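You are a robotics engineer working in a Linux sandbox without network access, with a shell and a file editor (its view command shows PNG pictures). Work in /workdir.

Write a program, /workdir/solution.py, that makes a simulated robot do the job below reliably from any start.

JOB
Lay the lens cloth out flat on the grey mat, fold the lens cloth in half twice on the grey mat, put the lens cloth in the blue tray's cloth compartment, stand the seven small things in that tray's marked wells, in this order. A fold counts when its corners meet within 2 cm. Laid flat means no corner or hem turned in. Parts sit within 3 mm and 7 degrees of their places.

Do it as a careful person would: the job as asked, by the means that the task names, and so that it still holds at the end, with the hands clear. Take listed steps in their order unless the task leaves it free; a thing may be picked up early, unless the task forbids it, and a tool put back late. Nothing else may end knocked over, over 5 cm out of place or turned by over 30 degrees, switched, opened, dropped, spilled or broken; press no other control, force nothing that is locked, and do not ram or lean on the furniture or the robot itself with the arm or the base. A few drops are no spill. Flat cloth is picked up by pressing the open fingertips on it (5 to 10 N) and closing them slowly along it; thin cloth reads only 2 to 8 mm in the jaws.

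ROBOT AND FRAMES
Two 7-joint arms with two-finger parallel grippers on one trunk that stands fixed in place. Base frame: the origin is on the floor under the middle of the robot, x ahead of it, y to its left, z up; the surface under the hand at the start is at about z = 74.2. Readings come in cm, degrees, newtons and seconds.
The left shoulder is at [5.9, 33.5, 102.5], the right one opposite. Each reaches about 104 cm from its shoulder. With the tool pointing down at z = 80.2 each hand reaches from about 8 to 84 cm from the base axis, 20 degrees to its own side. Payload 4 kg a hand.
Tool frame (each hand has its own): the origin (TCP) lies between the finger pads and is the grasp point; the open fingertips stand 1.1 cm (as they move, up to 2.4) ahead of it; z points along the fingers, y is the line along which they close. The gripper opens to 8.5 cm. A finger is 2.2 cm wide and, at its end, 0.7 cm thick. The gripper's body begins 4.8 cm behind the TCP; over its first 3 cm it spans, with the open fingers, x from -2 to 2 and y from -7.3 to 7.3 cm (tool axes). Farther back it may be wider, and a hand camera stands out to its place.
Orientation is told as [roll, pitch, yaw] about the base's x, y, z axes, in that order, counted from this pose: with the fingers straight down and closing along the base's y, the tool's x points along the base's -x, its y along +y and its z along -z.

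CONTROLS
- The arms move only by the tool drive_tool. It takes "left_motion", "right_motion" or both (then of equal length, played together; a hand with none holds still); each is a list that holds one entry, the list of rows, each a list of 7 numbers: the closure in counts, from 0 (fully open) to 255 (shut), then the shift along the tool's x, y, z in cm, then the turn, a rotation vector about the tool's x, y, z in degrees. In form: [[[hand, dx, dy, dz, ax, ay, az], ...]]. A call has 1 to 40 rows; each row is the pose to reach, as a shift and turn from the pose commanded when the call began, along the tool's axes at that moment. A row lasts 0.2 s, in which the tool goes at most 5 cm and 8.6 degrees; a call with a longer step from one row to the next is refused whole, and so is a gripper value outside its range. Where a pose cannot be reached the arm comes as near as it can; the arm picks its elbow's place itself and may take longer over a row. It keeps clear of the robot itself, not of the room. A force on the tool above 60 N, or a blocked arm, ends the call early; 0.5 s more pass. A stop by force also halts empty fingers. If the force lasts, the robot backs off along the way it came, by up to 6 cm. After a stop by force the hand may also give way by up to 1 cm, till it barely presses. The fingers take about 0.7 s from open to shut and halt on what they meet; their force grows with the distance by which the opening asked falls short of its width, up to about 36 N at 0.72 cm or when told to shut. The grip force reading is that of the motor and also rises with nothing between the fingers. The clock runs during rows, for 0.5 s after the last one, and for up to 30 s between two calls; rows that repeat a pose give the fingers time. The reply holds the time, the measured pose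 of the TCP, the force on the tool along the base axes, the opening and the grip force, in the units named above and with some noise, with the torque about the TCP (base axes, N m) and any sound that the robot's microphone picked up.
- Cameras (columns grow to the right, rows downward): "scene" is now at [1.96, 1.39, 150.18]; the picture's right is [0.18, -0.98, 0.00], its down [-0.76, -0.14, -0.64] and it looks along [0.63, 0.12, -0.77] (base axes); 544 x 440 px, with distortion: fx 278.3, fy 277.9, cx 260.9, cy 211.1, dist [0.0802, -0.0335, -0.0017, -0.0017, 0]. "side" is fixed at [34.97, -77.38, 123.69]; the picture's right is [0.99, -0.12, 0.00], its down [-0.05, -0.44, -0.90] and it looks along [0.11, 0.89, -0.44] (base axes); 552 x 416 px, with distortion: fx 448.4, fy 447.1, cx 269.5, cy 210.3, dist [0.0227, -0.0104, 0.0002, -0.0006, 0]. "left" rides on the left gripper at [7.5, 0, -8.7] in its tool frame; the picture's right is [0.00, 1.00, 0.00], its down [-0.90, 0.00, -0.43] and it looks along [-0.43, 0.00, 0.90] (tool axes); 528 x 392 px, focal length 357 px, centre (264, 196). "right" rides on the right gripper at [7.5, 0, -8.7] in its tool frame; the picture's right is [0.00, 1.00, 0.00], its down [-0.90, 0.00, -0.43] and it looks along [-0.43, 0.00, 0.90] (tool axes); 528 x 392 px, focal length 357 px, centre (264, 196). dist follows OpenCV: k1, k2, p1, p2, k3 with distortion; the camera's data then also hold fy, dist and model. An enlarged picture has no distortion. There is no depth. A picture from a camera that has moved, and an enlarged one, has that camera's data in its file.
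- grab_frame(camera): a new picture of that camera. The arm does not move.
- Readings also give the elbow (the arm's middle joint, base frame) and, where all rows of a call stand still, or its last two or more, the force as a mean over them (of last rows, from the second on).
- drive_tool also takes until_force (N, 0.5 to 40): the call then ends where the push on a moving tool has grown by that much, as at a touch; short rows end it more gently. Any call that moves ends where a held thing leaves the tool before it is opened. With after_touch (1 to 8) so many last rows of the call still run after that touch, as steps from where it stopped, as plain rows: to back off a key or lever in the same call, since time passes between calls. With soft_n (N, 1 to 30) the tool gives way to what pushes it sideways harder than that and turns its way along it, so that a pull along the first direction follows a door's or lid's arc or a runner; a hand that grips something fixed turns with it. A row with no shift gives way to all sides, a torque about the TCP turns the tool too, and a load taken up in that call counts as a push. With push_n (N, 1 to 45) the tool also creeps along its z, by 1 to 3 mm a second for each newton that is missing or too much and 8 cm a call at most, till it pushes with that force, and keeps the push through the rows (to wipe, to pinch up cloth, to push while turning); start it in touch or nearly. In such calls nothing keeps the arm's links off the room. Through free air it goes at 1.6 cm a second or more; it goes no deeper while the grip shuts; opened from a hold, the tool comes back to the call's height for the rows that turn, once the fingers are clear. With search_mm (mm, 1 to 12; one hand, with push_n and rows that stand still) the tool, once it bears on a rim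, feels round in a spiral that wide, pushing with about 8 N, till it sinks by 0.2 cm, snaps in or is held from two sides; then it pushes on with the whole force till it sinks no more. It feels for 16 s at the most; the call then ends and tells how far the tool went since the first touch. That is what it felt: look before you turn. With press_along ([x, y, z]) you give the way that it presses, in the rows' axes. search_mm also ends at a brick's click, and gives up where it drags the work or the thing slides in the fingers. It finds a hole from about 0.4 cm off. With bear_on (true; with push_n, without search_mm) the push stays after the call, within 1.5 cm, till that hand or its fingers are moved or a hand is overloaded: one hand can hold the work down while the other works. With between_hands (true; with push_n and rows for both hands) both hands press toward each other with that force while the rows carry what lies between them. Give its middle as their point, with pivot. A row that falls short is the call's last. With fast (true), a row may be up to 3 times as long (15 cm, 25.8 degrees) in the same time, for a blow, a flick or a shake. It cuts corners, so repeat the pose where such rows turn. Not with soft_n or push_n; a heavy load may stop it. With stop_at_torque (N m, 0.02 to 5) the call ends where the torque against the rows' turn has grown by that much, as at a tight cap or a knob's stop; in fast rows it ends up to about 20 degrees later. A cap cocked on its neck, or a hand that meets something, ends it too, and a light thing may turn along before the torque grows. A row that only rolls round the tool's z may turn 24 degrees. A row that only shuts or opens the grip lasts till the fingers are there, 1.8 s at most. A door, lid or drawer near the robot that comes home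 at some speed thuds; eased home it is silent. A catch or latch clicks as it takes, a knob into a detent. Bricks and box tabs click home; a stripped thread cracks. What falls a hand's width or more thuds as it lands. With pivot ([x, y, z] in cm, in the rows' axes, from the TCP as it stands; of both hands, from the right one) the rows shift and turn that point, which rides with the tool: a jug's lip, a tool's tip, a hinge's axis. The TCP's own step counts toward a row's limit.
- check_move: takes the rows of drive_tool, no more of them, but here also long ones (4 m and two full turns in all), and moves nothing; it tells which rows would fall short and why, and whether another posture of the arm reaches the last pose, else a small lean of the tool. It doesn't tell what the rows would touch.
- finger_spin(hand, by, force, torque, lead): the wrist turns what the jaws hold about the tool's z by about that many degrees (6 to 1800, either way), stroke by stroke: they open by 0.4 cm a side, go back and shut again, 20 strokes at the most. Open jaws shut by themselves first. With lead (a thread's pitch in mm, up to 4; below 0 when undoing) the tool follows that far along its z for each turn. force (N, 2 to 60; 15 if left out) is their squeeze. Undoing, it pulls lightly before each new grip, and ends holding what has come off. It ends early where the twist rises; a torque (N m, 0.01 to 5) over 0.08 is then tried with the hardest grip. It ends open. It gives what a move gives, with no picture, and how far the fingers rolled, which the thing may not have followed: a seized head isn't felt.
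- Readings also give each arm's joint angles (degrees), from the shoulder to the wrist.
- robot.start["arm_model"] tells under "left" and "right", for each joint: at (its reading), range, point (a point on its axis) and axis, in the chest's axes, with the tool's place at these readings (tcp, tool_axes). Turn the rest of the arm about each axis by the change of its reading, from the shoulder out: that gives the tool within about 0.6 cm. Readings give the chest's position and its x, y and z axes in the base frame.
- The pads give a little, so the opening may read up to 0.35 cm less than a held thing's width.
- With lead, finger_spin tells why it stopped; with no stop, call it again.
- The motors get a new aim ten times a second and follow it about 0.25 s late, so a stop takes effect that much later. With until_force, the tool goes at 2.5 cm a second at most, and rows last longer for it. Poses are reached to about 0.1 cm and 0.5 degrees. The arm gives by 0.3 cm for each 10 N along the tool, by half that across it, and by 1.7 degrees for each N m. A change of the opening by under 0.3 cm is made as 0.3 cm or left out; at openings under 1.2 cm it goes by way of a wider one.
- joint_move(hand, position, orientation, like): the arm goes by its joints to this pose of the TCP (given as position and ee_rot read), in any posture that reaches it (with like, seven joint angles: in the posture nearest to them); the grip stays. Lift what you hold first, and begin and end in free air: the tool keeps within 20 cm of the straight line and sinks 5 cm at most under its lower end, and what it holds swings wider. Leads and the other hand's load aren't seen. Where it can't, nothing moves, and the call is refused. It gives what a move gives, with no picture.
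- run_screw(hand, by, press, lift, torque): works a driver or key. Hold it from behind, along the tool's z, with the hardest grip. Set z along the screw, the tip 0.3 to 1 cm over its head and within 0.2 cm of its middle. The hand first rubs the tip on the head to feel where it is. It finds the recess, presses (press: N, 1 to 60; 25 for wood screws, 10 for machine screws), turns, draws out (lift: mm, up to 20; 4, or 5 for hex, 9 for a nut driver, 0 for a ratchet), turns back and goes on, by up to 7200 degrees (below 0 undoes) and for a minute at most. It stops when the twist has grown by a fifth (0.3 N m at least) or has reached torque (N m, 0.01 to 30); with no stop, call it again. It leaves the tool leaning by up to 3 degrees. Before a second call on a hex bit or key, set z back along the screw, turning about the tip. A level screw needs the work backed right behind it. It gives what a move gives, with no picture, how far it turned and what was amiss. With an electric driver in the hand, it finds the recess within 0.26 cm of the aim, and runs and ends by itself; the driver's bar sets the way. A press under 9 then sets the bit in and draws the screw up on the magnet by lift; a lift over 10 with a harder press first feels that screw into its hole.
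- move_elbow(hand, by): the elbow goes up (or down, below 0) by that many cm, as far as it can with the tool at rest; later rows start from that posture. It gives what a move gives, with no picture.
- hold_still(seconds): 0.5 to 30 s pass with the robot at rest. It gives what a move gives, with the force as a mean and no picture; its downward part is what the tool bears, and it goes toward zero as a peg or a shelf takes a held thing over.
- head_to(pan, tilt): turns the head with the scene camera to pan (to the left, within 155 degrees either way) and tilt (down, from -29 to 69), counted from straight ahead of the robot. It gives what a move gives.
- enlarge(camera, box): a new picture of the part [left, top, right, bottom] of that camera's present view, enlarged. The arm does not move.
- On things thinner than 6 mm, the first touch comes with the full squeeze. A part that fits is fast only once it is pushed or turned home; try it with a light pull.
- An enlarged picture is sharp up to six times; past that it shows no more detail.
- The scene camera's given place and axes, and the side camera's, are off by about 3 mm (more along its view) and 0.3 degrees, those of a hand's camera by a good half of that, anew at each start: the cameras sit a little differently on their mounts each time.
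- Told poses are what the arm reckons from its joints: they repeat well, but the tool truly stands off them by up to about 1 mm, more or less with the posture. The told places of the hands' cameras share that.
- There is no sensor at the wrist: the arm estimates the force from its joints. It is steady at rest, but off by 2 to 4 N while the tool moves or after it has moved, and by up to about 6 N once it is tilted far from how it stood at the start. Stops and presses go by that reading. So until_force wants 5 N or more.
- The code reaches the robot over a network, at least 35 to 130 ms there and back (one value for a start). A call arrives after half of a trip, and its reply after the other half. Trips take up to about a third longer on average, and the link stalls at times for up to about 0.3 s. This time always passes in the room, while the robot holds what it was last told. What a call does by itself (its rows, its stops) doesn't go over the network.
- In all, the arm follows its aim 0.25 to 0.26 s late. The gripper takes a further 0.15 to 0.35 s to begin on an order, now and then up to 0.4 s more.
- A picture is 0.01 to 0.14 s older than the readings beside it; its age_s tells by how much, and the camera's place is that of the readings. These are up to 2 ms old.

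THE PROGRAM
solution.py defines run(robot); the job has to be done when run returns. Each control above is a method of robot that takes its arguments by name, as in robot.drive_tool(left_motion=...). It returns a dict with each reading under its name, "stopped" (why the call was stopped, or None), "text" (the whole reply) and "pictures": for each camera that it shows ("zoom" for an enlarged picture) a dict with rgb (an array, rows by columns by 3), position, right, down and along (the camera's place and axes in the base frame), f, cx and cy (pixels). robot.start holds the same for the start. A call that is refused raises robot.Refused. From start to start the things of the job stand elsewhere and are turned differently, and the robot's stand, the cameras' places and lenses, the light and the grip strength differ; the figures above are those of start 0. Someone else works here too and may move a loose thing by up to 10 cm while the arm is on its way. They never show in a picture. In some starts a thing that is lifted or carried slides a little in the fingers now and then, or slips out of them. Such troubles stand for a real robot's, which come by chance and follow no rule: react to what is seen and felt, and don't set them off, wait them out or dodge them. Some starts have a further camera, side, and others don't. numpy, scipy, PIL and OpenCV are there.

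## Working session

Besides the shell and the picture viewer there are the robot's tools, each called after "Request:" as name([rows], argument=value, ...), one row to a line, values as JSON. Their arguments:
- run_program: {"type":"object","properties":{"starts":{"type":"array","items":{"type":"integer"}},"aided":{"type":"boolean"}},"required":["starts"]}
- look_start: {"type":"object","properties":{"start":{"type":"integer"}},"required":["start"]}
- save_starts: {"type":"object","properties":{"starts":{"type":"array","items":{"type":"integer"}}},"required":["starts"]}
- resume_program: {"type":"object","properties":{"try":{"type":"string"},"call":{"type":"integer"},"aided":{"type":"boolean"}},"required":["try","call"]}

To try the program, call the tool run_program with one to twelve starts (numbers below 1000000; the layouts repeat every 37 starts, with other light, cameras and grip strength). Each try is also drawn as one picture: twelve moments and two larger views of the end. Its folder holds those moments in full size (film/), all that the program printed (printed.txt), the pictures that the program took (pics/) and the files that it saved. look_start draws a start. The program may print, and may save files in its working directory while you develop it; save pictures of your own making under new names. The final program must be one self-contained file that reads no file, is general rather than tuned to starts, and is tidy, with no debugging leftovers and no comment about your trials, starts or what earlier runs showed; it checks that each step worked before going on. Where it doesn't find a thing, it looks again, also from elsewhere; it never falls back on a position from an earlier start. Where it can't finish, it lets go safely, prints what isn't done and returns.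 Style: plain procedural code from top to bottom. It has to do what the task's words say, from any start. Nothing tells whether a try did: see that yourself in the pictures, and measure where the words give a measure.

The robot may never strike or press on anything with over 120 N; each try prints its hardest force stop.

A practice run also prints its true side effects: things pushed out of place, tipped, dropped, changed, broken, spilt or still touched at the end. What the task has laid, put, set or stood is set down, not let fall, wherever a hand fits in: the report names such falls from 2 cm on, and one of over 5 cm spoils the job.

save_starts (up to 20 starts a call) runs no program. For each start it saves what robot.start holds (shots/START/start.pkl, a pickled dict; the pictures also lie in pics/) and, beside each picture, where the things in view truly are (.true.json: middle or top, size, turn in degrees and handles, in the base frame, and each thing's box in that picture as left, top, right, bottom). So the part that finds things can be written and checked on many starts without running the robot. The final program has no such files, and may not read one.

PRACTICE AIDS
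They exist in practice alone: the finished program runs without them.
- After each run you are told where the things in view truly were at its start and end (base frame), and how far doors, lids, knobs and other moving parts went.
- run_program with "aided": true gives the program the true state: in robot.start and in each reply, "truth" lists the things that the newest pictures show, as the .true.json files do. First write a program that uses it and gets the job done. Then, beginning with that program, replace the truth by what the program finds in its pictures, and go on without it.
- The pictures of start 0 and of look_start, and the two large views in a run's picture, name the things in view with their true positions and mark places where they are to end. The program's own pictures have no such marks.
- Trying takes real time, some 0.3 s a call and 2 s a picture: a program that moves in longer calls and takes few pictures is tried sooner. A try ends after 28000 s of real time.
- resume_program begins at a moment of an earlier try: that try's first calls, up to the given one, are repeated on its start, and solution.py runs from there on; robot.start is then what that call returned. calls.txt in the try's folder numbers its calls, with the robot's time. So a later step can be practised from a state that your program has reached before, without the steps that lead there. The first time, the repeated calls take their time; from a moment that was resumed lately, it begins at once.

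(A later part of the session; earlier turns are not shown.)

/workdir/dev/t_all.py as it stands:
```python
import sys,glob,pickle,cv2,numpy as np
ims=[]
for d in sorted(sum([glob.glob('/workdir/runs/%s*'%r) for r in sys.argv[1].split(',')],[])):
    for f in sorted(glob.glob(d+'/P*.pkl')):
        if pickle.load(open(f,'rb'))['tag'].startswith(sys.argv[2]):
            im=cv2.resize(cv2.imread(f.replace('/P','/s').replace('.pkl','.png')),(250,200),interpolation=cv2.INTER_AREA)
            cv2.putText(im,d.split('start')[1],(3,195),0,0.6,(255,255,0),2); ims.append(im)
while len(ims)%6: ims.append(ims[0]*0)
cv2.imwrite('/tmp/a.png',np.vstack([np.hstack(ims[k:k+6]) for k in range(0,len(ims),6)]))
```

```bash
cd /workdir; cat dev/base.py dev/cam.py dev/bench.py
```

```text
import itertools
import math
import re

import cv2
import numpy as np
from scipy import ndimage, optimize, signal
from scipy.spatial.transform import Rotation as Rot

HANDS = ("left", "right")
CAMERAS = ("left", "right", "scene")
OTHER = {"left": "right", "right": "left"}
SIDE = {"left": 1, "right": -1}
SHOULDER = {"left": np.array([6.0, 33.0, 102.5]), "right": np.array([6.0, -33.0, 102.5])}
UPPER_ARM, FOREARM, WRIST_TO_TCP = 42.08, 31.43, 30.95
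ARM_SPAN = (25.0, 71.0)
WRIST_SWING = 160.0
FULL_OPENING = 8.53
TABLE_TOP = 74.0
MAT_TOP = 74.2
MAT_HALF = 19.0
WHITE_OVER_MAT = np.array([2.22, 2.14, 1.99])
CLOTH_SIDE = 30.0
CELL = 0.2
PINCH_OPENING = 5.5
UP = np.array([0.0, 0.0, 1.0])
S = {}


# ---------------------------------------------------------------- geometry

def vec(*parts):
    return np.concatenate([np.ravel(p) for p in parts]).astype(float)


def norm(v):
    return float(np.linalg.norm(v))


def unit(v):
    return np.asarray(v, float) / (norm(v) + 1e-12)


def heading(v):
    return math.degrees(math.atan2(v[1], v[0]))


def toward(degrees):
    return vec(math.cos(math.radians(degrees)), math.sin(math.radians(degrees)))


def left_of(v):
    return vec(-v[1], v[0])


def wrap(degrees, period=360.0):
    return (degrees + period / 2) % period - period / 2


def tool_axes(yaw, lean=(0.0, 0.0)):
    """Tool axes for a yaw and a lean (a level vector in degrees: where the fingers point)."""
    tilt = Rot.from_rotvec([lean[1], -lean[0], 0.0], degrees=True)
    return (tilt * Rot.from_euler("z", yaw, degrees=True)).as_matrix() @ np.diag([-1.0, 1.0, -1.0])


def angle_between(a, b):
    return math.degrees(math.acos(np.clip((np.trace(a.T @ b) - 1) / 2, -1, 1)))


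# ---------------------------------------------------------------- arms

def note(reply):
    S["now"] = reply
    return reply


def pos(hand):
    return vec(S["now"][hand + "_position"])


def axes(hand):
    return Rot.from_euler("xyz", S["now"][hand + "_ee_rot"], degrees=True).as_matrix() @ tool_axes(0)


def width(hand):
    return S["now"][hand + "_grip_width"]


def bearing(hand, p):
    return heading(p[:2] - SHOULDER[hand][:2])


def attitude(hand):
    """Present yaw (unwound as the wrist joint stands) and lean."""
    R = axes(hand)
    lean = unit(R[:2, 2]) * math.degrees(math.acos(np.clip(-R[2, 2], -1, 1)))
    yaw = heading(-(tool_axes(0) @ tool_axes(0, lean).T @ R)[:, 0])
    wrist = S["now"][hand + "_joint angles"][6]
    expected = bearing(hand, pos(hand)) - 180 + (wrist if hand == "right" else -wrist)
    return expected + wrap(yaw - expected), lean


def wrist_yaw(hand, p, yaw):
    """The same yaw, unwound into the wrist's range at p."""
    middle = bearing(hand, p) - 180
    return middle + wrap(yaw - middle)


def swing(hand, p, yaw):
    """How far the wrist is turned from the middle of its range."""
    return yaw - bearing(hand, p) + 180


def wrist_place(p, lean):
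    a = math.radians(norm(lean))
    return p - WRIST_TO_TCP * vec(math.sin(a) * unit(lean), -math.cos(a))


def arm_points(hand, p, lean):
    """Points along the forearm and the hand, with the elbow up."""
    wrist = wrist_place(p, lean_to_reach(hand, p, lean))
    out, span = unit(wrist - SHOULDER[hand]), norm(wrist - SHOULDER[hand])
    along = (UPPER_ARM ** 2 - FOREARM ** 2 + span ** 2) / (2 * span)
    elbow = SHOULDER[hand] + along * out + math.sqrt(max(UPPER_ARM ** 2 - along ** 2, 0)) * unit(UP - out[2] * out)
    return np.r_[np.linspace(elbow, wrist, 8), np.linspace(wrist, 0.75 * p + 0.25 * wrist, 8)]


def arms_apart(plans):
    """The least distance between the two arms' middle lines at their planned places on the bench."""
    a, b = (arm_points(h, vec(plans[h]["xy"], 76.5), plans[h]["lean"]) for h in HANDS)
    return np.linalg.norm(a[:, None] - b, axis=-1).min()


def overreach(hand, p, lean):
    """By how much the wrist would be too far from the shoulder (above 0) or too near it (below 0)."""
    span = norm(wrist_place(p, lean) - SHOULDER[hand])
    return span - np.clip(span, *ARM_SPAN)


def lean_to_reach(hand, p, lean=(0.0, 0.0)):
    """The lean, with as much more of it to or from the shoulder as the arm needs to get to p."""
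    lean = vec(lean)
    sign = np.sign(overreach(hand, p, lean))
    if not sign:
        return lean
    out, least, most = sign * toward(bearing(hand, p)), 0.0, max(80 - norm(lean), 1.0)
    for _ in range(11):
        more = (least + most) / 2
        least, most = (more, most) if sign * overreach(hand, p, lean + more * out) > 0 else (least, more)
    return lean + most * out


def counts(opening):
    return float(np.clip(255 * (1 - opening / FULL_OPENING), 0, 255))


def play(paths, **options):
    """Plays rows given per hand as (position, axes, opening) in the base frame."""
    first, total = 0, len(next(iter(paths.values())))
    while first < total:
        gap = max(max(norm(path[first][0] - pos(h)) / 4.7, angle_between(path[first][1], axes(h)) / 8.2)
                  for h, path in paths.items())
        lead = min(int(gap), 20)
        motions = {}
        for hand, path in paths.items():
            p0, R0 = pos(hand), axes(hand)
            rows = [vec(counts(g), R0.T @ (p - p0), Rot.from_matrix(R0.T @ R).as_rotvec(degrees=True))
                    for p, R, g in path[first:first + 40 - lead]]
            rows = [vec(rows[0][0], rows[0][1:] * (k + 1) / (lead + 1)) for k in range(lead)] + rows
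            motions[hand + "_motion"] = [[row.tolist() for row in rows]]
            S["opening"][hand] = FULL_OPENING * (1 - rows[-1][0] / 255)
        stopped = note(S["robot"].drive_tool(**motions, **options))["stopped"] or ""
        if stopped and "left the tool" not in stopped:
            return stopped
        row = re.search(r"row (\d+)", stopped)
        first += max(int(row.group(1)) - lead, 1) if row else 40 - lead
    return None


def move(routes, step=4.5, turn=7.8, rest=0, **options):
    """Moves hands together through waypoints: dicts with any of p, yaw, lean, opening, step."""
    at = {h: dict(zip(("yaw", "lean"), attitude(h)), p=pos(h), opening=S["opening"][h]) for h in routes}
    paths = {h: [] for h in routes}

    def between(h, a, b, t):
        p = a["p"] + t * (b["p"] - a["p"])
        lean = lean_to_reach(h, p, a["lean"] + t * (b["lean"] - a["lean"]))
        return p, tool_axes(a["yaw"] + t * (b["yaw"] - a["yaw"]), lean), b["opening"]

    for ways in zip(*routes.values()):
        to = {h: {**at[h], "step": step, **way} for h, way in zip(routes, ways)}
        ts = np.linspace(0, 1, 41)
        effort = np.zeros(40)
        for h in routes:
            to[h]["p"], to[h]["lean"] = vec(to[h]["p"]), vec(to[h]["lean"])
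            poses = [between(h, at[h], to[h], t) for t in ts]
            effort = np.maximum(effort, [max(norm(b[0] - a[0]) / to[h]["step"], angle_between(a[1], b[1]) / turn, 1e-6)
                                         for a, b in zip(poses, poses[1:])])
        done = vec(0, np.cumsum(effort))
        for t in np.interp(np.linspace(0, done[-1], math.ceil(done[-1]) + 1)[1:], done, ts):
            for h in routes:
                paths[h].append(between(h, at[h], to[h], t))
        at = to
    return play({h: path + [path[-1]] * rest for h, path in paths.items()}, **options)


def go(hand, *ways, **options):
    return move({hand: ways}, **options)


def begin(robot):
    S.update(robot=robot, now=robot.start, opening={h: FULL_OPENING for h in HANDS},
             eye=vec(robot.start["pictures"]["scene"]["position"][:2]), gaze=vec(0, 0), mount=np.zeros(6),
             white={camera: 200.0 for camera in CAMERAS}, loose=[], stowed=[])


def settle_posture(hand, p, yaw):
    """Goes by the joints to an upright, elbow-up posture."""
    side = 1 if hand == "right" else -1
    b = bearing(hand, p)
    like = [side * b, 20, 0, 85, 0, 75, side * wrap(yaw - b + 180)]
    try:
        note(S["robot"].joint_move(hand=hand, position=p.tolist(), orientation=[0, 0, wrap(yaw)], like=like))
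    except S["robot"].Refused:
        note(S["robot"].move_elbow(hand=hand, by=20))


def tip_ahead(opening):
    """How far the fingertips stand ahead of the TCP."""
    return 2.4 - 5.7 * (0.9945 - math.sqrt(1 - (opening / 11.4 - 0.1045) ** 2))


def gripper_gap(p, R, opening, balls):
    """The least gap between the gripper at a pose and balls given as rows of x, y, z, radius."""
    if not len(balls):
        return 99.0
    half = opening / 2
    boxes = np.array([[-1.1, 1.1, half + 0.8, -2.0, 2.4], [-1.9, 1.9, min(half + 3.2, 7.3), -4.8, -1.5],
                      [-2.0, 2.0, 7.3, -7.8, -4.8], [-4.5, 4.5, 4.5, -35.0, -7.8], [0.0, 9.2, 2.5, -11.0, -7.0]])
    x, y, z = ((balls[:, :3] - p) @ R).T[:, :, None]
    outside = np.maximum([np.maximum(boxes[:, 0] - x, x - boxes[:, 1]), abs(y) - boxes[:, 2],
                          np.maximum(boxes[:, 3] - z, z - boxes[:, 4])], 0)
    return float((np.linalg.norm(outside, axis=0) - balls[:, 3:]).min())


# ---------------------------------------------------------------- cameras

def lens(pic):
    K = np.array([[pic["f"], 0, pic["cx"]], [0, pic.get("fy", pic["f"]), pic["cy"]], [0, 0, 1.0]])
    return K, np.asarray(pic.get("dist", np.zeros(5)), float)


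def frame_of(pic):
    return np.array([pic["right"], pic["down"], pic["along"]], float)


def project(pic, points):
    """Pixel places (column, row) of points in the base frame."""
    q = (np.asarray(points, float) - pic["position"]) @ frame_of(pic).T
    depth = np.maximum(q[..., 2], 1e-3)
    x, y = q[..., 0] / depth, q[..., 1] / depth
    K, (k1, k2, p1, p2, k3) = lens(pic)
    r2 = np.minimum(x * x + y * y, 2.0)
    radial = 1 + r2 * (k1 + r2 * (k2 + r2 * k3))
    x, y = x * radial + 2 * p1 * x * y + p2 * (r2 + 2 * x * x), y * radial + p1 * (r2 + 2 * y * y) + 2 * p2 * x * y
    return np.stack([K[0, 0] * x + K[0, 2] - 0.5, K[1, 1] * y + K[1, 2] - 0.5], -1)


def rays(pic, pixels):
    pixels = np.asarray(pixels, float)
    flat = cv2.undistortPoints(pixels.reshape(-1, 1, 2) + 0.5, *lens(pic)).reshape(-1, 2)
    d = np.c_[flat, np.ones(len(flat))] @ frame_of(pic)
    return (d / np.linalg.norm(d, axis=1, keepdims=True)).reshape(pixels.shape[:-1] + (3,))


def on_level(pic, pixels, z):
    """Where the pixels' rays meet the height z."""
    d = rays(pic, pixels)
    return (pic["position"] + d * (z - pic["position"][2]) / np.minimum(d[..., 2:], -1e-3))[..., :2]


def level_grid(centre, half, z, cell):
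    """Points of a level square, laid out as seen from above with x up and y to the left."""
    steps = np.arange(half, -half - cell / 2, -cell)
    x, y = np.meshgrid(centre[0] + steps, centre[1] + steps, indexing="ij")
    return np.stack([x, y, np.full_like(x, z)], -1)


def sample(pic, image, points, outside=0):
    uv = project(pic, points).astype(np.float32)
    return cv2.remap(image, uv[..., 0], uv[..., 1], cv2.INTER_LINEAR, borderValue=outside)


def remounted(pic, mount):
    """The picture with its camera shifted (cm) and turned (degrees) along the camera's own axes."""
    frame = frame_of(pic)
    right, down, along = Rot.from_rotvec(mount[3:], degrees=True).as_matrix().T @ frame
    return {**pic, "position": pic["position"] + mount[:3] @ frame, "right": right, "down": down, "along": along}


def corrected(pic, camera):
    """The picture with its camera's true place and with "tone": its colours as shares of the table's white."""
    tone = (pic["rgb"] / S["white"][camera]).astype(np.float32)
    return {**remounted(pic, S["mount"] * (camera == "scene")), "tone": tone}


def photo(camera):
    return corrected(S["robot"].grab_frame(camera=camera)["pictures"][camera], camera)


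def zoom(camera, pic, points):
    """An enlarged picture that holds the given points; pic is the camera's present whole view."""
    size = vec(pic["rgb"].shape[1::-1])
    uv = project(pic, np.reshape(points, (-1, 3)))
    half = min(max(np.ptp(uv, axis=0) / size), 1.0) * size / 2
    middle = np.clip((uv.min(0) + uv.max(0)) / 2, half, size - half)
    reply = S["robot"].enlarge(camera=camera, box=vec(middle - half, middle + half).tolist())
    return corrected(reply["pictures"]["zoom"], camera)


def pinkness(pic):
    r, g, b = np.moveaxis(cv2.GaussianBlur(pic["tone"], (0, 0), 0.8), -1, 0)
    return np.minimum((r - g) / 0.34, (b - g) / 0.11) / (r + 0.05)


def largest(mask):
    """The largest connected part of a mask, without its specks."""
    labels, count = ndimage.label(ndimage.binary_opening(mask, np.ones((2, 2))))
    return labels == 1 + np.argmax(np.bincount(labels.ravel(), minlength=2)[1:])


# ---------------------------------------------------------------- the bench

def on_bench(x, y):
    """Base place of a point given from the mat's middle: x away from the robot, y to its left."""
    return S["mat"] + x * toward(S["yaw"]) + y * toward(S["yaw"] + 90)


def from_bench(p):
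    d = np.asarray(p)[..., :2] - S["mat"]
    return np.stack([d @ toward(S["yaw"]), d @ toward(S["yaw"] + 90)], -1)


def rough_mat(pic):
    """Middle and turn of the dark square within a light border, or None."""
    grid = level_grid((50, -15), 80, MAT_TOP, 0.5)
    rgb = sample(pic, pic["rgb"], grid).astype(np.float32)
    white = np.percentile(rgb.min(-1), 95)
    light = (rgb.min(-1) > 0.65 * white).astype(np.float32)
    grey = ((rgb.max(-1) < 0.6 * white) & (rgb.min(-1) > 0.6 * rgb.max(-1))).astype(np.float32)
    offsets = level_grid((0, 0), 31, 0, 0.5)[..., :2]
    best = (0.0, None, None)
    for yaw in range(-45, 45, 3):
        out = np.maximum(abs(offsets @ toward(yaw)), abs(offsets @ toward(yaw + 90))) - MAT_HALF
        inside, border = (out < -0.5).astype(np.float32), ((out > 0.5) & (out < 2.5)).astype(np.float32)
        score = cv2.filter2D(grey, -1, inside / inside.sum()) * cv2.filter2D(light, -1, border / border.sum())
        if score.max() > best[0]:
            best = (score.max(), grid[np.unravel_index(score.argmax(), score.shape)][:2], yaw)
    return best[1:] if best[0] > 0.4 else None


def mat_edges(pic, middle, yaw, span):
    """Points on the mat's edges in a picture, with each one's side (0 to 3)."""
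    light = pic["rgb"].astype(np.float32).min(-1)
    across = np.linspace(-span, span, 61)
    points, sides = [], []
    for side in range(4):
        out = toward(yaw + 90 * side)
        for along in np.arange(-18, 18.1, 0.5):
            line = middle + along * left_of(out) + (MAT_HALF + across[:, None]) * out
            profile = sample(pic, light, np.c_[line, np.full(61, MAT_TOP)][None], np.nan)[0]
            dark, bright = profile[:6].mean(), profile[-6:].mean()
            if bright > 1.8 * dark and np.ptp(profile) < 1.25 * (bright - dark):
                share = np.clip((profile - dark) / (bright - dark), 0, 1).mean()
                points.append(middle + along * left_of(out) + (MAT_HALF + span * (1 - 2 * share)) * out)
                sides.append(side)
    return np.reshape(points, (-1, 2)), np.array(sides)


def edge_misses(points, sides, middle, yaw):
    turn = np.radians(yaw + 90 * sides)
    return ((points - middle) * np.c_[np.cos(turn), np.sin(turn)]).sum(1) - MAT_HALF


def fit_mat(pic, middle, yaw):
    for span in (2.0, 1.0):
        points, sides = mat_edges(pic, middle, yaw, span)
        if len(points) < 80:
            return None
        fit = optimize.least_squares(lambda v: edge_misses(points, sides, v[:2], v[2]), vec(middle, yaw),
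                                     loss="soft_l1", f_scale=0.1).x
        middle, yaw = fit[:2], fit[2]
    return middle, yaw


def within_reach(hand, xy, nearest, farthest):
    d = xy - SHOULDER[hand][:2]
    return SHOULDER[hand][:2] + unit(d) * np.clip(norm(d), nearest, farthest)


def parking(hand):
    aside = np.clip(40 - SIDE[hand] * S["mat"][1], 48, 60) if len(S["hands"]) > 1 else 48
    return vec(within_reach(hand, on_bench(0, aside * SIDE[hand]), 36, 56), 108)


def park(*hands):
    """Takes hands up and out of the scene camera's view of the work."""
    routes = {}
    for h in hands or S["hands"]:
        p = parking(h)
        routes[h] = [dict(p=vec(pos(h)[:2], max(pos(h)[2], 96))),
                     dict(p=p, yaw=bearing(h, p) - 180 + 60 * SIDE[h], lean=(0, 0))]
    if move(routes):
        for h in 2 * list(routes):
            go(h, dict(p=vec(within_reach(h, pos(h)[:2], 30, norm(pos(h) - SHOULDER[h]) - 12), pos(h)[2] + 4)))
            go(h, routes[h][1])
    for h, (_, place) in routes.items():
        aside = (S["now"][h + "_elbow"] - SHOULDER[h])[:2] @ toward(bearing(h, pos(h)) + 90)
        if abs(aside) > 7 or norm(pos(h) - place["p"]) > 3:
            settle_posture(h, place["p"], place["yaw"])


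def turn_head(xy):
    """Turns the head toward a place on the bench and notes its view."""
    d = vec(xy) - S["eye"]
    if norm(d - S["gaze"]) > 0.5:
        note(S["robot"].head_to(pan=heading(d), tilt=min(math.degrees(math.atan2(76, norm(d))), 68)))
    S.update(gaze=d, scene=photo("scene"))


def hand_view(hand, target, height, yaw):
    """A picture of the target from the hand's camera, that high above it."""
    p = vec(target[:2] + (7.5 - 0.27 * height) * toward(yaw), target[2] + height - 8.7)
    go(hand, dict(p=p, yaw=wrist_yaw(hand, p, yaw), lean=(0, 0), opening=FULL_OPENING), rest=2)
    return photo(hand)


def find_bench():
    """Finds the mat, clears the view and corrects the scene camera on the mat's edges."""
    for aim in (None, (50, 0), (40, -40), (40, 40)):
        if aim:
            turn_head(aim)
        found = rough_mat(photo("scene"))
        if found:
            break
    else:
        return False
    S["mat"], turn = found
    S["yaw"] = heading(S["mat"]) + wrap(turn - heading(S["mat"]), 90)
    S["hands"] = [h for h in HANDS if norm(S["mat"] - SHOULDER[h][:2]) < 88]
    for h in S["hands"]:
        settle_posture(h, parking(h), bearing(h, parking(h)) - 180 + 60 * SIDE[h])
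    turn_head(on_bench(0, 8))
    found = rough_mat(S["scene"])
    found = found and fit_mat(S["scene"], *found)
    if not found:
        return False
    S["mat"], S["yaw"] = found[0], S["yaw"] + wrap(found[1] - S["yaw"], 90)
    views = [("scene", zoom("scene", S["scene"], level_grid(S["mat"], 23, MAT_TOP, 23)))]
    for h in S["hands"]:
        corner = min((on_bench(x, 15 * SIDE[h]) for x in (-15, 15)),
                     key=lambda c: abs(norm(c - SHOULDER[h][:2]) - 46))
        go(h, dict(p=vec(corner, 102)))
        views += [(h, hand_view(h, vec(corner, MAT_TOP), 34, bearing(h, corner) + turn)) for turn in (90, -90)]
        park(h)
    calibrate(views)
    return True


def calibrate(views):
    """Notes each camera's white, and fits the mat's pose and the scene camera's mount to the mat's edges."""
    for camera, pic in views:
        tones = sample(pic, pic["rgb"].astype(np.float32), level_grid(S["mat"], 17, MAT_TOP, 0.5), (np.nan,) * 3)
        S["white"][camera] = np.nanmedian(tones, axis=(0, 1)) * WHITE_OVER_MAT
    for span in (2.0, 0.8):
        seen = []
        for camera, pic in views:
            fixed = remounted(pic, S["mount"] * (camera == "scene"))
            points, sides = mat_edges(fixed, S["mat"], S["yaw"], span)
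            if len(points):
                seen.append((camera == "scene", pic, project(fixed, np.c_[points, [MAT_TOP] * len(points)]), sides))

        def misses(v):
            return vec(*[edge_misses(on_level(remounted(pic, v[3:] * free), uv, MAT_TOP), sides, v[:2], v[2])
                         for free, pic, uv, sides in seen], v[3:])

        fit = optimize.least_squares(misses, vec(S["mat"], S["yaw"], S["mount"]), loss="soft_l1", f_scale=0.3).x
        S.update(mat=fit[:2], yaw=fit[2], mount=fit[3:])
```

```bash
cd /workdir; cat dev/things.py; cat dev/ehead.py dev/e59.py dev/mk.sh
```

```text
# ---------------------------------------------------------------- the small things: handling them

def plan_grip(hand, p, yaws, pitches, span, thing=None):
    """The yaw and the pitch (a lean along the pads) for the TCP at p that are in reach and keep clearest."""
    balls, plans, opening = obstacles(thing), [], span + (1.6 if thing else 1.0)
    for yaw, pitch in itertools.product((wrist_yaw(hand, p, y) for y in yaws), pitches):
        lean, turn = pitch * toward(yaw), abs(swing(hand, p, yaw))
        cost = abs(pitch) + 30 * abs(overreach(hand, p, lean)) + max(turn - 60, 0) / 10 + 5 * max(turn - WRIST_SWING, 0)
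        cost += 60 * max(1.2 - gripper_gap(p, tool_axes(yaw, lean), opening, balls), 0)
        plans.append(dict(p=p, yaw=yaw, pitch=pitch, lean=lean, span=span, opening=opening, cost=cost))
    return min(plans, key=lambda plan: plan["cost"])


def span_of(thing, way):
    """The thing's width along a level way."""
    if thing["kind"] != BOX and thing["stands"]:
        return THINGS[thing["kind"]]["across"]
    return np.ptp(all_corners(thing["kind"]) @ (thing["R"].T @ vec(way, 0)))


def plan_take(hand, thing):
    """How to take a thing from above; the hand at the tray takes a box by its faces."""
    R, pitches = thing["R"], (0, 5, -5, 10, -10, 16, -16)
    if not thing["stands"]:
        p = vec(thing["xy"] - R[:2, 2], ground(thing["xy"]) + 2.75)
        turns = [heading(R[:, 2])]
    else:
        p = thing["foot"] + THINGS[thing["kind"]]["grip"] * UP
        turns = heading(R[:, 0]) + vec((0, 90)[:1 + (hand == "left")] if thing["kind"] == BOX else range(0, 180, 15))
    plans = [plan_grip(hand, p, (yaw, yaw + 180), pitches, span_of(thing, toward(yaw + 90)), thing) for yaw in turns]
    return min(plans, key=lambda plan: plan["cost"] + plan["opening"])


def rise(hand, z):
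    go(hand, dict(p=vec(pos(hand)[:2], max(pos(hand)[2], z)), step=2.5))


def look_closely(hand, rough):
    """Looks at a thing from three sides with the hand's camera; gives its exact pose, or None if it is not there."""
    kind, views, middle = rough["kind"], [], plan_take(hand, rough)["yaw"]
    rise(hand, 89)
    for turn in (90, -90, 0):
        yaw = easy_yaw(hand, rough["xy"], middle + turn)
        p = vec(rough["xy"] - (4.3 if rough["stands"] else 0) * toward(yaw), 89)
        go(hand, dict(p=p, yaw=easy_yaw(hand, p, yaw), lean=(0, 0), opening=FULL_OPENING), rest=2)
        views.append(shaded(photo(hand)))
    standing, lying = (refined(best_place(kind, views, rough["xy"], stances(kind, up), 4.2, 0.35), views) for up in (True, False))
    thing = lying if lying["fit"] > 1.1 * standing["fit"] else standing
    if thing["stands"]:
        sides = [best_place(kind, [pic], thing["xy"], [thing["R"]], 0.4, 0.05)["xy"] for pic in views[:2]]
        thing = {**thing, **resting(kind, np.mean(sides, axis=0), thing["R"])}
    still_there = match(thing, views[-1], np.zeros((1, 3)), 0.25)[0] > 0.4 * thing["score"]
    return thing if thing["score"] > 0.17 and still_there else None


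def take(hand, thing, plan):
    """Lowers the open fingers round a thing and shuts them; tells whether they hold it."""
    go(hand, dict(p=vec(plan["p"][:2], pos(hand)[2]), yaw=plan["yaw"], lean=plan["lean"], opening=plan["opening"]), rest=1)
    blocked = go(hand, dict(p=plan["p"], lean=plan["lean"], step=0.5), until_force=8)
    if not blocked or pos(hand)[2] < plan["p"][2] + 0.5:
        go(hand, dict(opening=0), rest=3)
        if 0.6 * plan["span"] < width(hand) < plan["span"] + 0.4:
            S["loose"] = [t for t in S["loose"] if norm(t["xy"] - thing["xy"]) > 2]
            return True
    release(hand, plan)
    return False


def release(hand, plan):
    """Opens the fingers a little and draws them up and away."""
    go(hand, dict(opening=max(plan["opening"], width(hand) + 1.0)), rest=3)
    go(hand, dict(p=pos(hand) + 4 * UP, step=1), dict(p=vec(pos(hand)[:2], max(pos(hand)[2] + 4, 89))))


def carry(hand, goal, height):
    """Takes the held thing to above the goal, low over all that is in its way; tells whether it is still held."""
    balls, (yaw, lean), shares = obstacles(), attitude(hand), np.linspace(0, 1, 15)
    path = pos(hand)[:2] + shares[:, None] * (goal["p"] - pos(hand))[:2]
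    near = np.linalg.norm(path[:, None] - balls[:, :2], axis=-1) < balls[:, 3] + 4.5
    tops = np.maximum((near * (balls[:, 2] + balls[:, 3])).max(1), np.where(is_open_bench(path, 4), MAT_TOP, BLOCK_TOP))
    rises = ndimage.maximum_filter1d(tops, 3) + height + 2.2
    rise(hand, rises[0])
    go(hand, *[dict(p=vec(xy, z), yaw=yaw + t * (goal["yaw"] - yaw), lean=lean + t * (goal["lean"] - lean))
               for xy, z, t in zip(path, rises, shares)], step=3.5, rest=1)
    return bool(holding([hand]))


def lower(hand, p, lean, free):
    """Goes down to p, feeling for a touch from free cm above it on; tells how far above p it came to rest."""
    go(hand, dict(p=vec(p[:2], min(p[2] + free, pos(hand)[2])), lean=lean, step=2), rest=1)
    go(hand, dict(p=p - 0.5 * UP, lean=lean, step=0.3), until_force=6)
    return pos(hand)[2] - p[2]


def free_spot():
    """A clear place on the mat that both hands reach with ease."""
    def cost(xy):
        crowd = max(14 - np.linalg.norm(obstacles()[:, :2] - xy, axis=1).min(), 0)
        return sum(abs(norm(xy - SHOULDER[h][:2]) - 50) for h in S["hands"]) + 10 * crowd

    return min((on_bench(x, y) for x in range(-9, 13, 3) for y in range(-9, 13, 3)), key=cost)


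def set_down(hand, thing, plan, yaws):
    """Sets the held thing down on the mat as it was taken, at one of the yaws; gives its new pose, or None."""
    spot, height = free_spot(), plan["p"][2] - ground(thing["xy"])
    goal = plan_grip(hand, vec(spot, MAT_TOP + height), yaws, [plan["pitch"]], plan["span"])
    if not carry(hand, goal, height):
        return None
    lower(hand, goal["p"], goal["lean"], 2.0)
    held = holding([hand])
    release(hand, goal)
    spin = turned(goal["yaw"] - plan["yaw"])
    moved = dict(resting(thing["kind"], spot + spin[:2, :2] @ (thing["xy"] - plan["p"][:2]), spin @ thing["R"]), score=1)
    S["loose"].append(moved)
    return moved if held else None


def look_at_wells():
    """Fits the tray's pose to two opposite views from the right hand, whose errors cancel; tells whether it fits."""
    for again in (False, True):
        if again and not find_tray():
            break
        rise("right", 91)
        views = []
        for side in (1, -1):
            p = vec(in_tray(*BLOCK_MIDDLE), 92)
            yaw = wrist_yaw("right", p, S["tray"][2] + 90 * side)
            go("right", dict(p=p, yaw=yaw, lean=(0, 0), opening=FULL_OPENING), rest=2)
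            views.append(shaded(photo("right")))
        if fit_tray(views, 1.0):
            return True
    return False


def put_in_well(hand, thing, plan, well):
    """Carries the held thing to its well and lowers it to the floor of it; tells whether it is in."""
    kind, height = thing["kind"], THINGS[thing["kind"]]["grip"]
    yaws = S["tray"][2] + vec((90, -90) if kind == BOX else range(0, 360, 15))
    goal = plan_grip(hand, vec(in_tray(*well), WELL_FLOOR + height), yaws, [plan["pitch"]], plan["span"])
    if not carry(hand, goal, height):
        return False
    short = lower(hand, goal["p"], goal["lean"], BLOCK_TOP - WELL_FLOOR + 2)
    if holding([hand]) and 1.7 < short < 4.5:
        play({hand: [(pos(hand), axes(hand), 0)] * 10}, push_n=8, search_mm=4)
        short = lower(hand, vec(pos(hand)[:2], goal["p"][2]), goal["lean"], 4)
    if not holding([hand]) or short > 1.7:
        return False
    release(hand, goal)
    S["stowed"].append(dict(kind=kind, xy=goal["p"][:2], foot=goal["p"] - height * UP, R=turned(S["tray"][2] + 90)))
    return True


def hand_for(thing):
    """The hand at the tray if it reaches the thing well, else the other one."""
    near = norm(thing["xy"] - SHOULDER["right"][:2]) < 68 and from_bench(thing["xy"])[1] < MAT_HALF
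    return "right" if near or "left" not in S["hands"] else "left"


def stow(kinds, well):
    """Stands a loose thing of the first kind in the well; kinds are all that are still loose."""
    thing, misses = None, 0
    for _ in range(9):
        if thing is None:
            seen = survey(kinds, misses > 1)
            if not seen:
                continue
            thing = seen[misses // 2 % len(seen)]
        hand = hand_for(thing)
        if OTHER[hand] in S["hands"]:
            park(OTHER[hand])
        if hand == "right" and thing["stands"] and not look_at_wells():
            return False
        thing = look_closely(hand, thing)
        plan = thing and plan_take(hand, thing)
        if not thing or not take(hand, thing, plan):
            thing, misses = None, misses + 1
        elif not thing["stands"]:
            thing = stand_up(hand, thing, plan)
        elif hand == "right" and put_in_well(hand, thing, plan, well):
            return True
        else:
            thing = set_down(hand, thing, plan, range(0, 360, 30)) if holding([hand]) else None
    return False


def stow_things():
    """Stands all the small things in their wells; gives the names of those that are not in."""
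    jobs = [(kind, well) for kind, thing in THINGS.items() for well in thing["wells"]]
    missing = []
    for k, (kind, well) in enumerate(jobs):
        if not stow([kind for kind, _ in jobs[k:]] + missing, well):
            missing.append(kind)
    return missing


def stand_up(hand, thing, plan):
    """Lays a held, lying thing across the mat, takes it again with a leaning hand and swings it upright."""
    thing = set_down(hand, thing, plan, [bearing(hand, free_spot()) + quarter for quarter in (90, -90)])
    if thing is None:
        return None
    way, height = thing["R"][:2, 2], THINGS[thing["kind"]]["grip"] - 2.2
    p = corner_pose(thing["foot"][:2] + (height - 0.5) * way, -45 * way, 0) + 0.1 * UP
    plan = plan_grip(hand, p, [heading(way)], [-45], span_of(thing, left_of(way)), thing)
    if not take(hand, thing, plan):
        return None
    ahead, over = (p - thing["foot"])[:2] @ way, p[2] - thing["foot"][2]
    go(hand, dict(p=p + 8 * UP, step=2))
    p = vec(thing["xy"] - over * way, MAT_TOP + ahead)
    go(hand, dict(p=p + 3 * UP, lean=45 * way), turn=5)
    lower(hand, p, 45 * way, 1.5)
    go(hand, dict(opening=plan["opening"] + 0.5), rest=3)
    go(hand, dict(p=pos(hand) - 6 * axes(hand)[:, 2], step=1), dict(p=pos(hand) - 6 * axes(hand)[:, 2] + 8 * UP))
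    tip = Rot.from_rotvec(-90 * vec(left_of(way), 0), degrees=True).as_matrix()
    return dict(resting(thing["kind"], thing["xy"], tip @ thing["R"]), score=1)
def restore(robot):
    if 'scene' not in robot.start['pictures']: robot.start['pictures']['scene']=robot.grab_frame(camera='scene')['pictures']['scene']
    begin(robot); note(S["robot"].hold_still(seconds=0.5)); pic=photo("scene"); m=truth("grey mat")[0]
    S.update(mat=vec(m["top"][:2]),yaw=m["yaw"]+90.0,hands=list(HANDS),opening={h:width(h) for h in HANDS})
    S["tray"]=vec(on_bench(-1.5,-32),S["yaw"])
    g=level_grid(S["mat"],18,MAT_TOP,0.5); t=sample(pic,pic["rgb"].astype(np.float32),g).reshape(-1,3); t=t[t[:,0]<1.1*t[:,1]]
    for c in CAMERAS+("side",): S["white"][c]=np.median(t,0)*WHITE_OVER_MAT
    globals()["CAP"]=1e9; S["pics"]={"scene":pic}
def shot(tag,mid,half,cam="side"):
    if cam not in S["pics"]: S["pics"][cam]=photo(cam)
    pts=[vec(mid)+vec(a,b,c) for a in (-half,half) for b in (-half,half) for c in (-half/2,half/2)]
    keepim(tag,_zoom(cam,S["pics"][cam],pts)); tcs(tag+" w %s"%[width(h) for h in HANDS])
def report(tag,*a):
    if tag=="goal": return print("      goal",from_bench(a[0]).round(1),"SPREAD",a[1])
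    M=vec((pos("right")[:2]+pos("left")[:2])/2,77)
    if norm(pos("left")-pos("right"))<22: shot(tag,M,11,"scene")
def run(robot):
    restore(robot); S["gaze"]=on_bench(0,8)-S["eye"]
    fold_and_stow(see_cloth(),1.5)
cd /workdir; F=""; for f in "$@"; do F="$F dev/$f.py"; done; cat dev/base.py dev/cam.py dev/bench.py $F > solution.py; python3 dev/chk.py
```

```bash
cd /workdir; python3 dev/t_all.py 088 "corner" ; python3 - <<'E'
import cv2,glob,pickle,numpy as np
d='/workdir/runs/088_start445/'
ims=[cv2.resize(cv2.imread(d+'s%02d.png'%k),(500,380)) for k in (2,3,4,5,6,7)]
cv2.imwrite('/tmp/b.png',np.vstack([np.hstack(ims[:3]),np.hstack(ims[3:])]))
E
```

```text
(no output)
```

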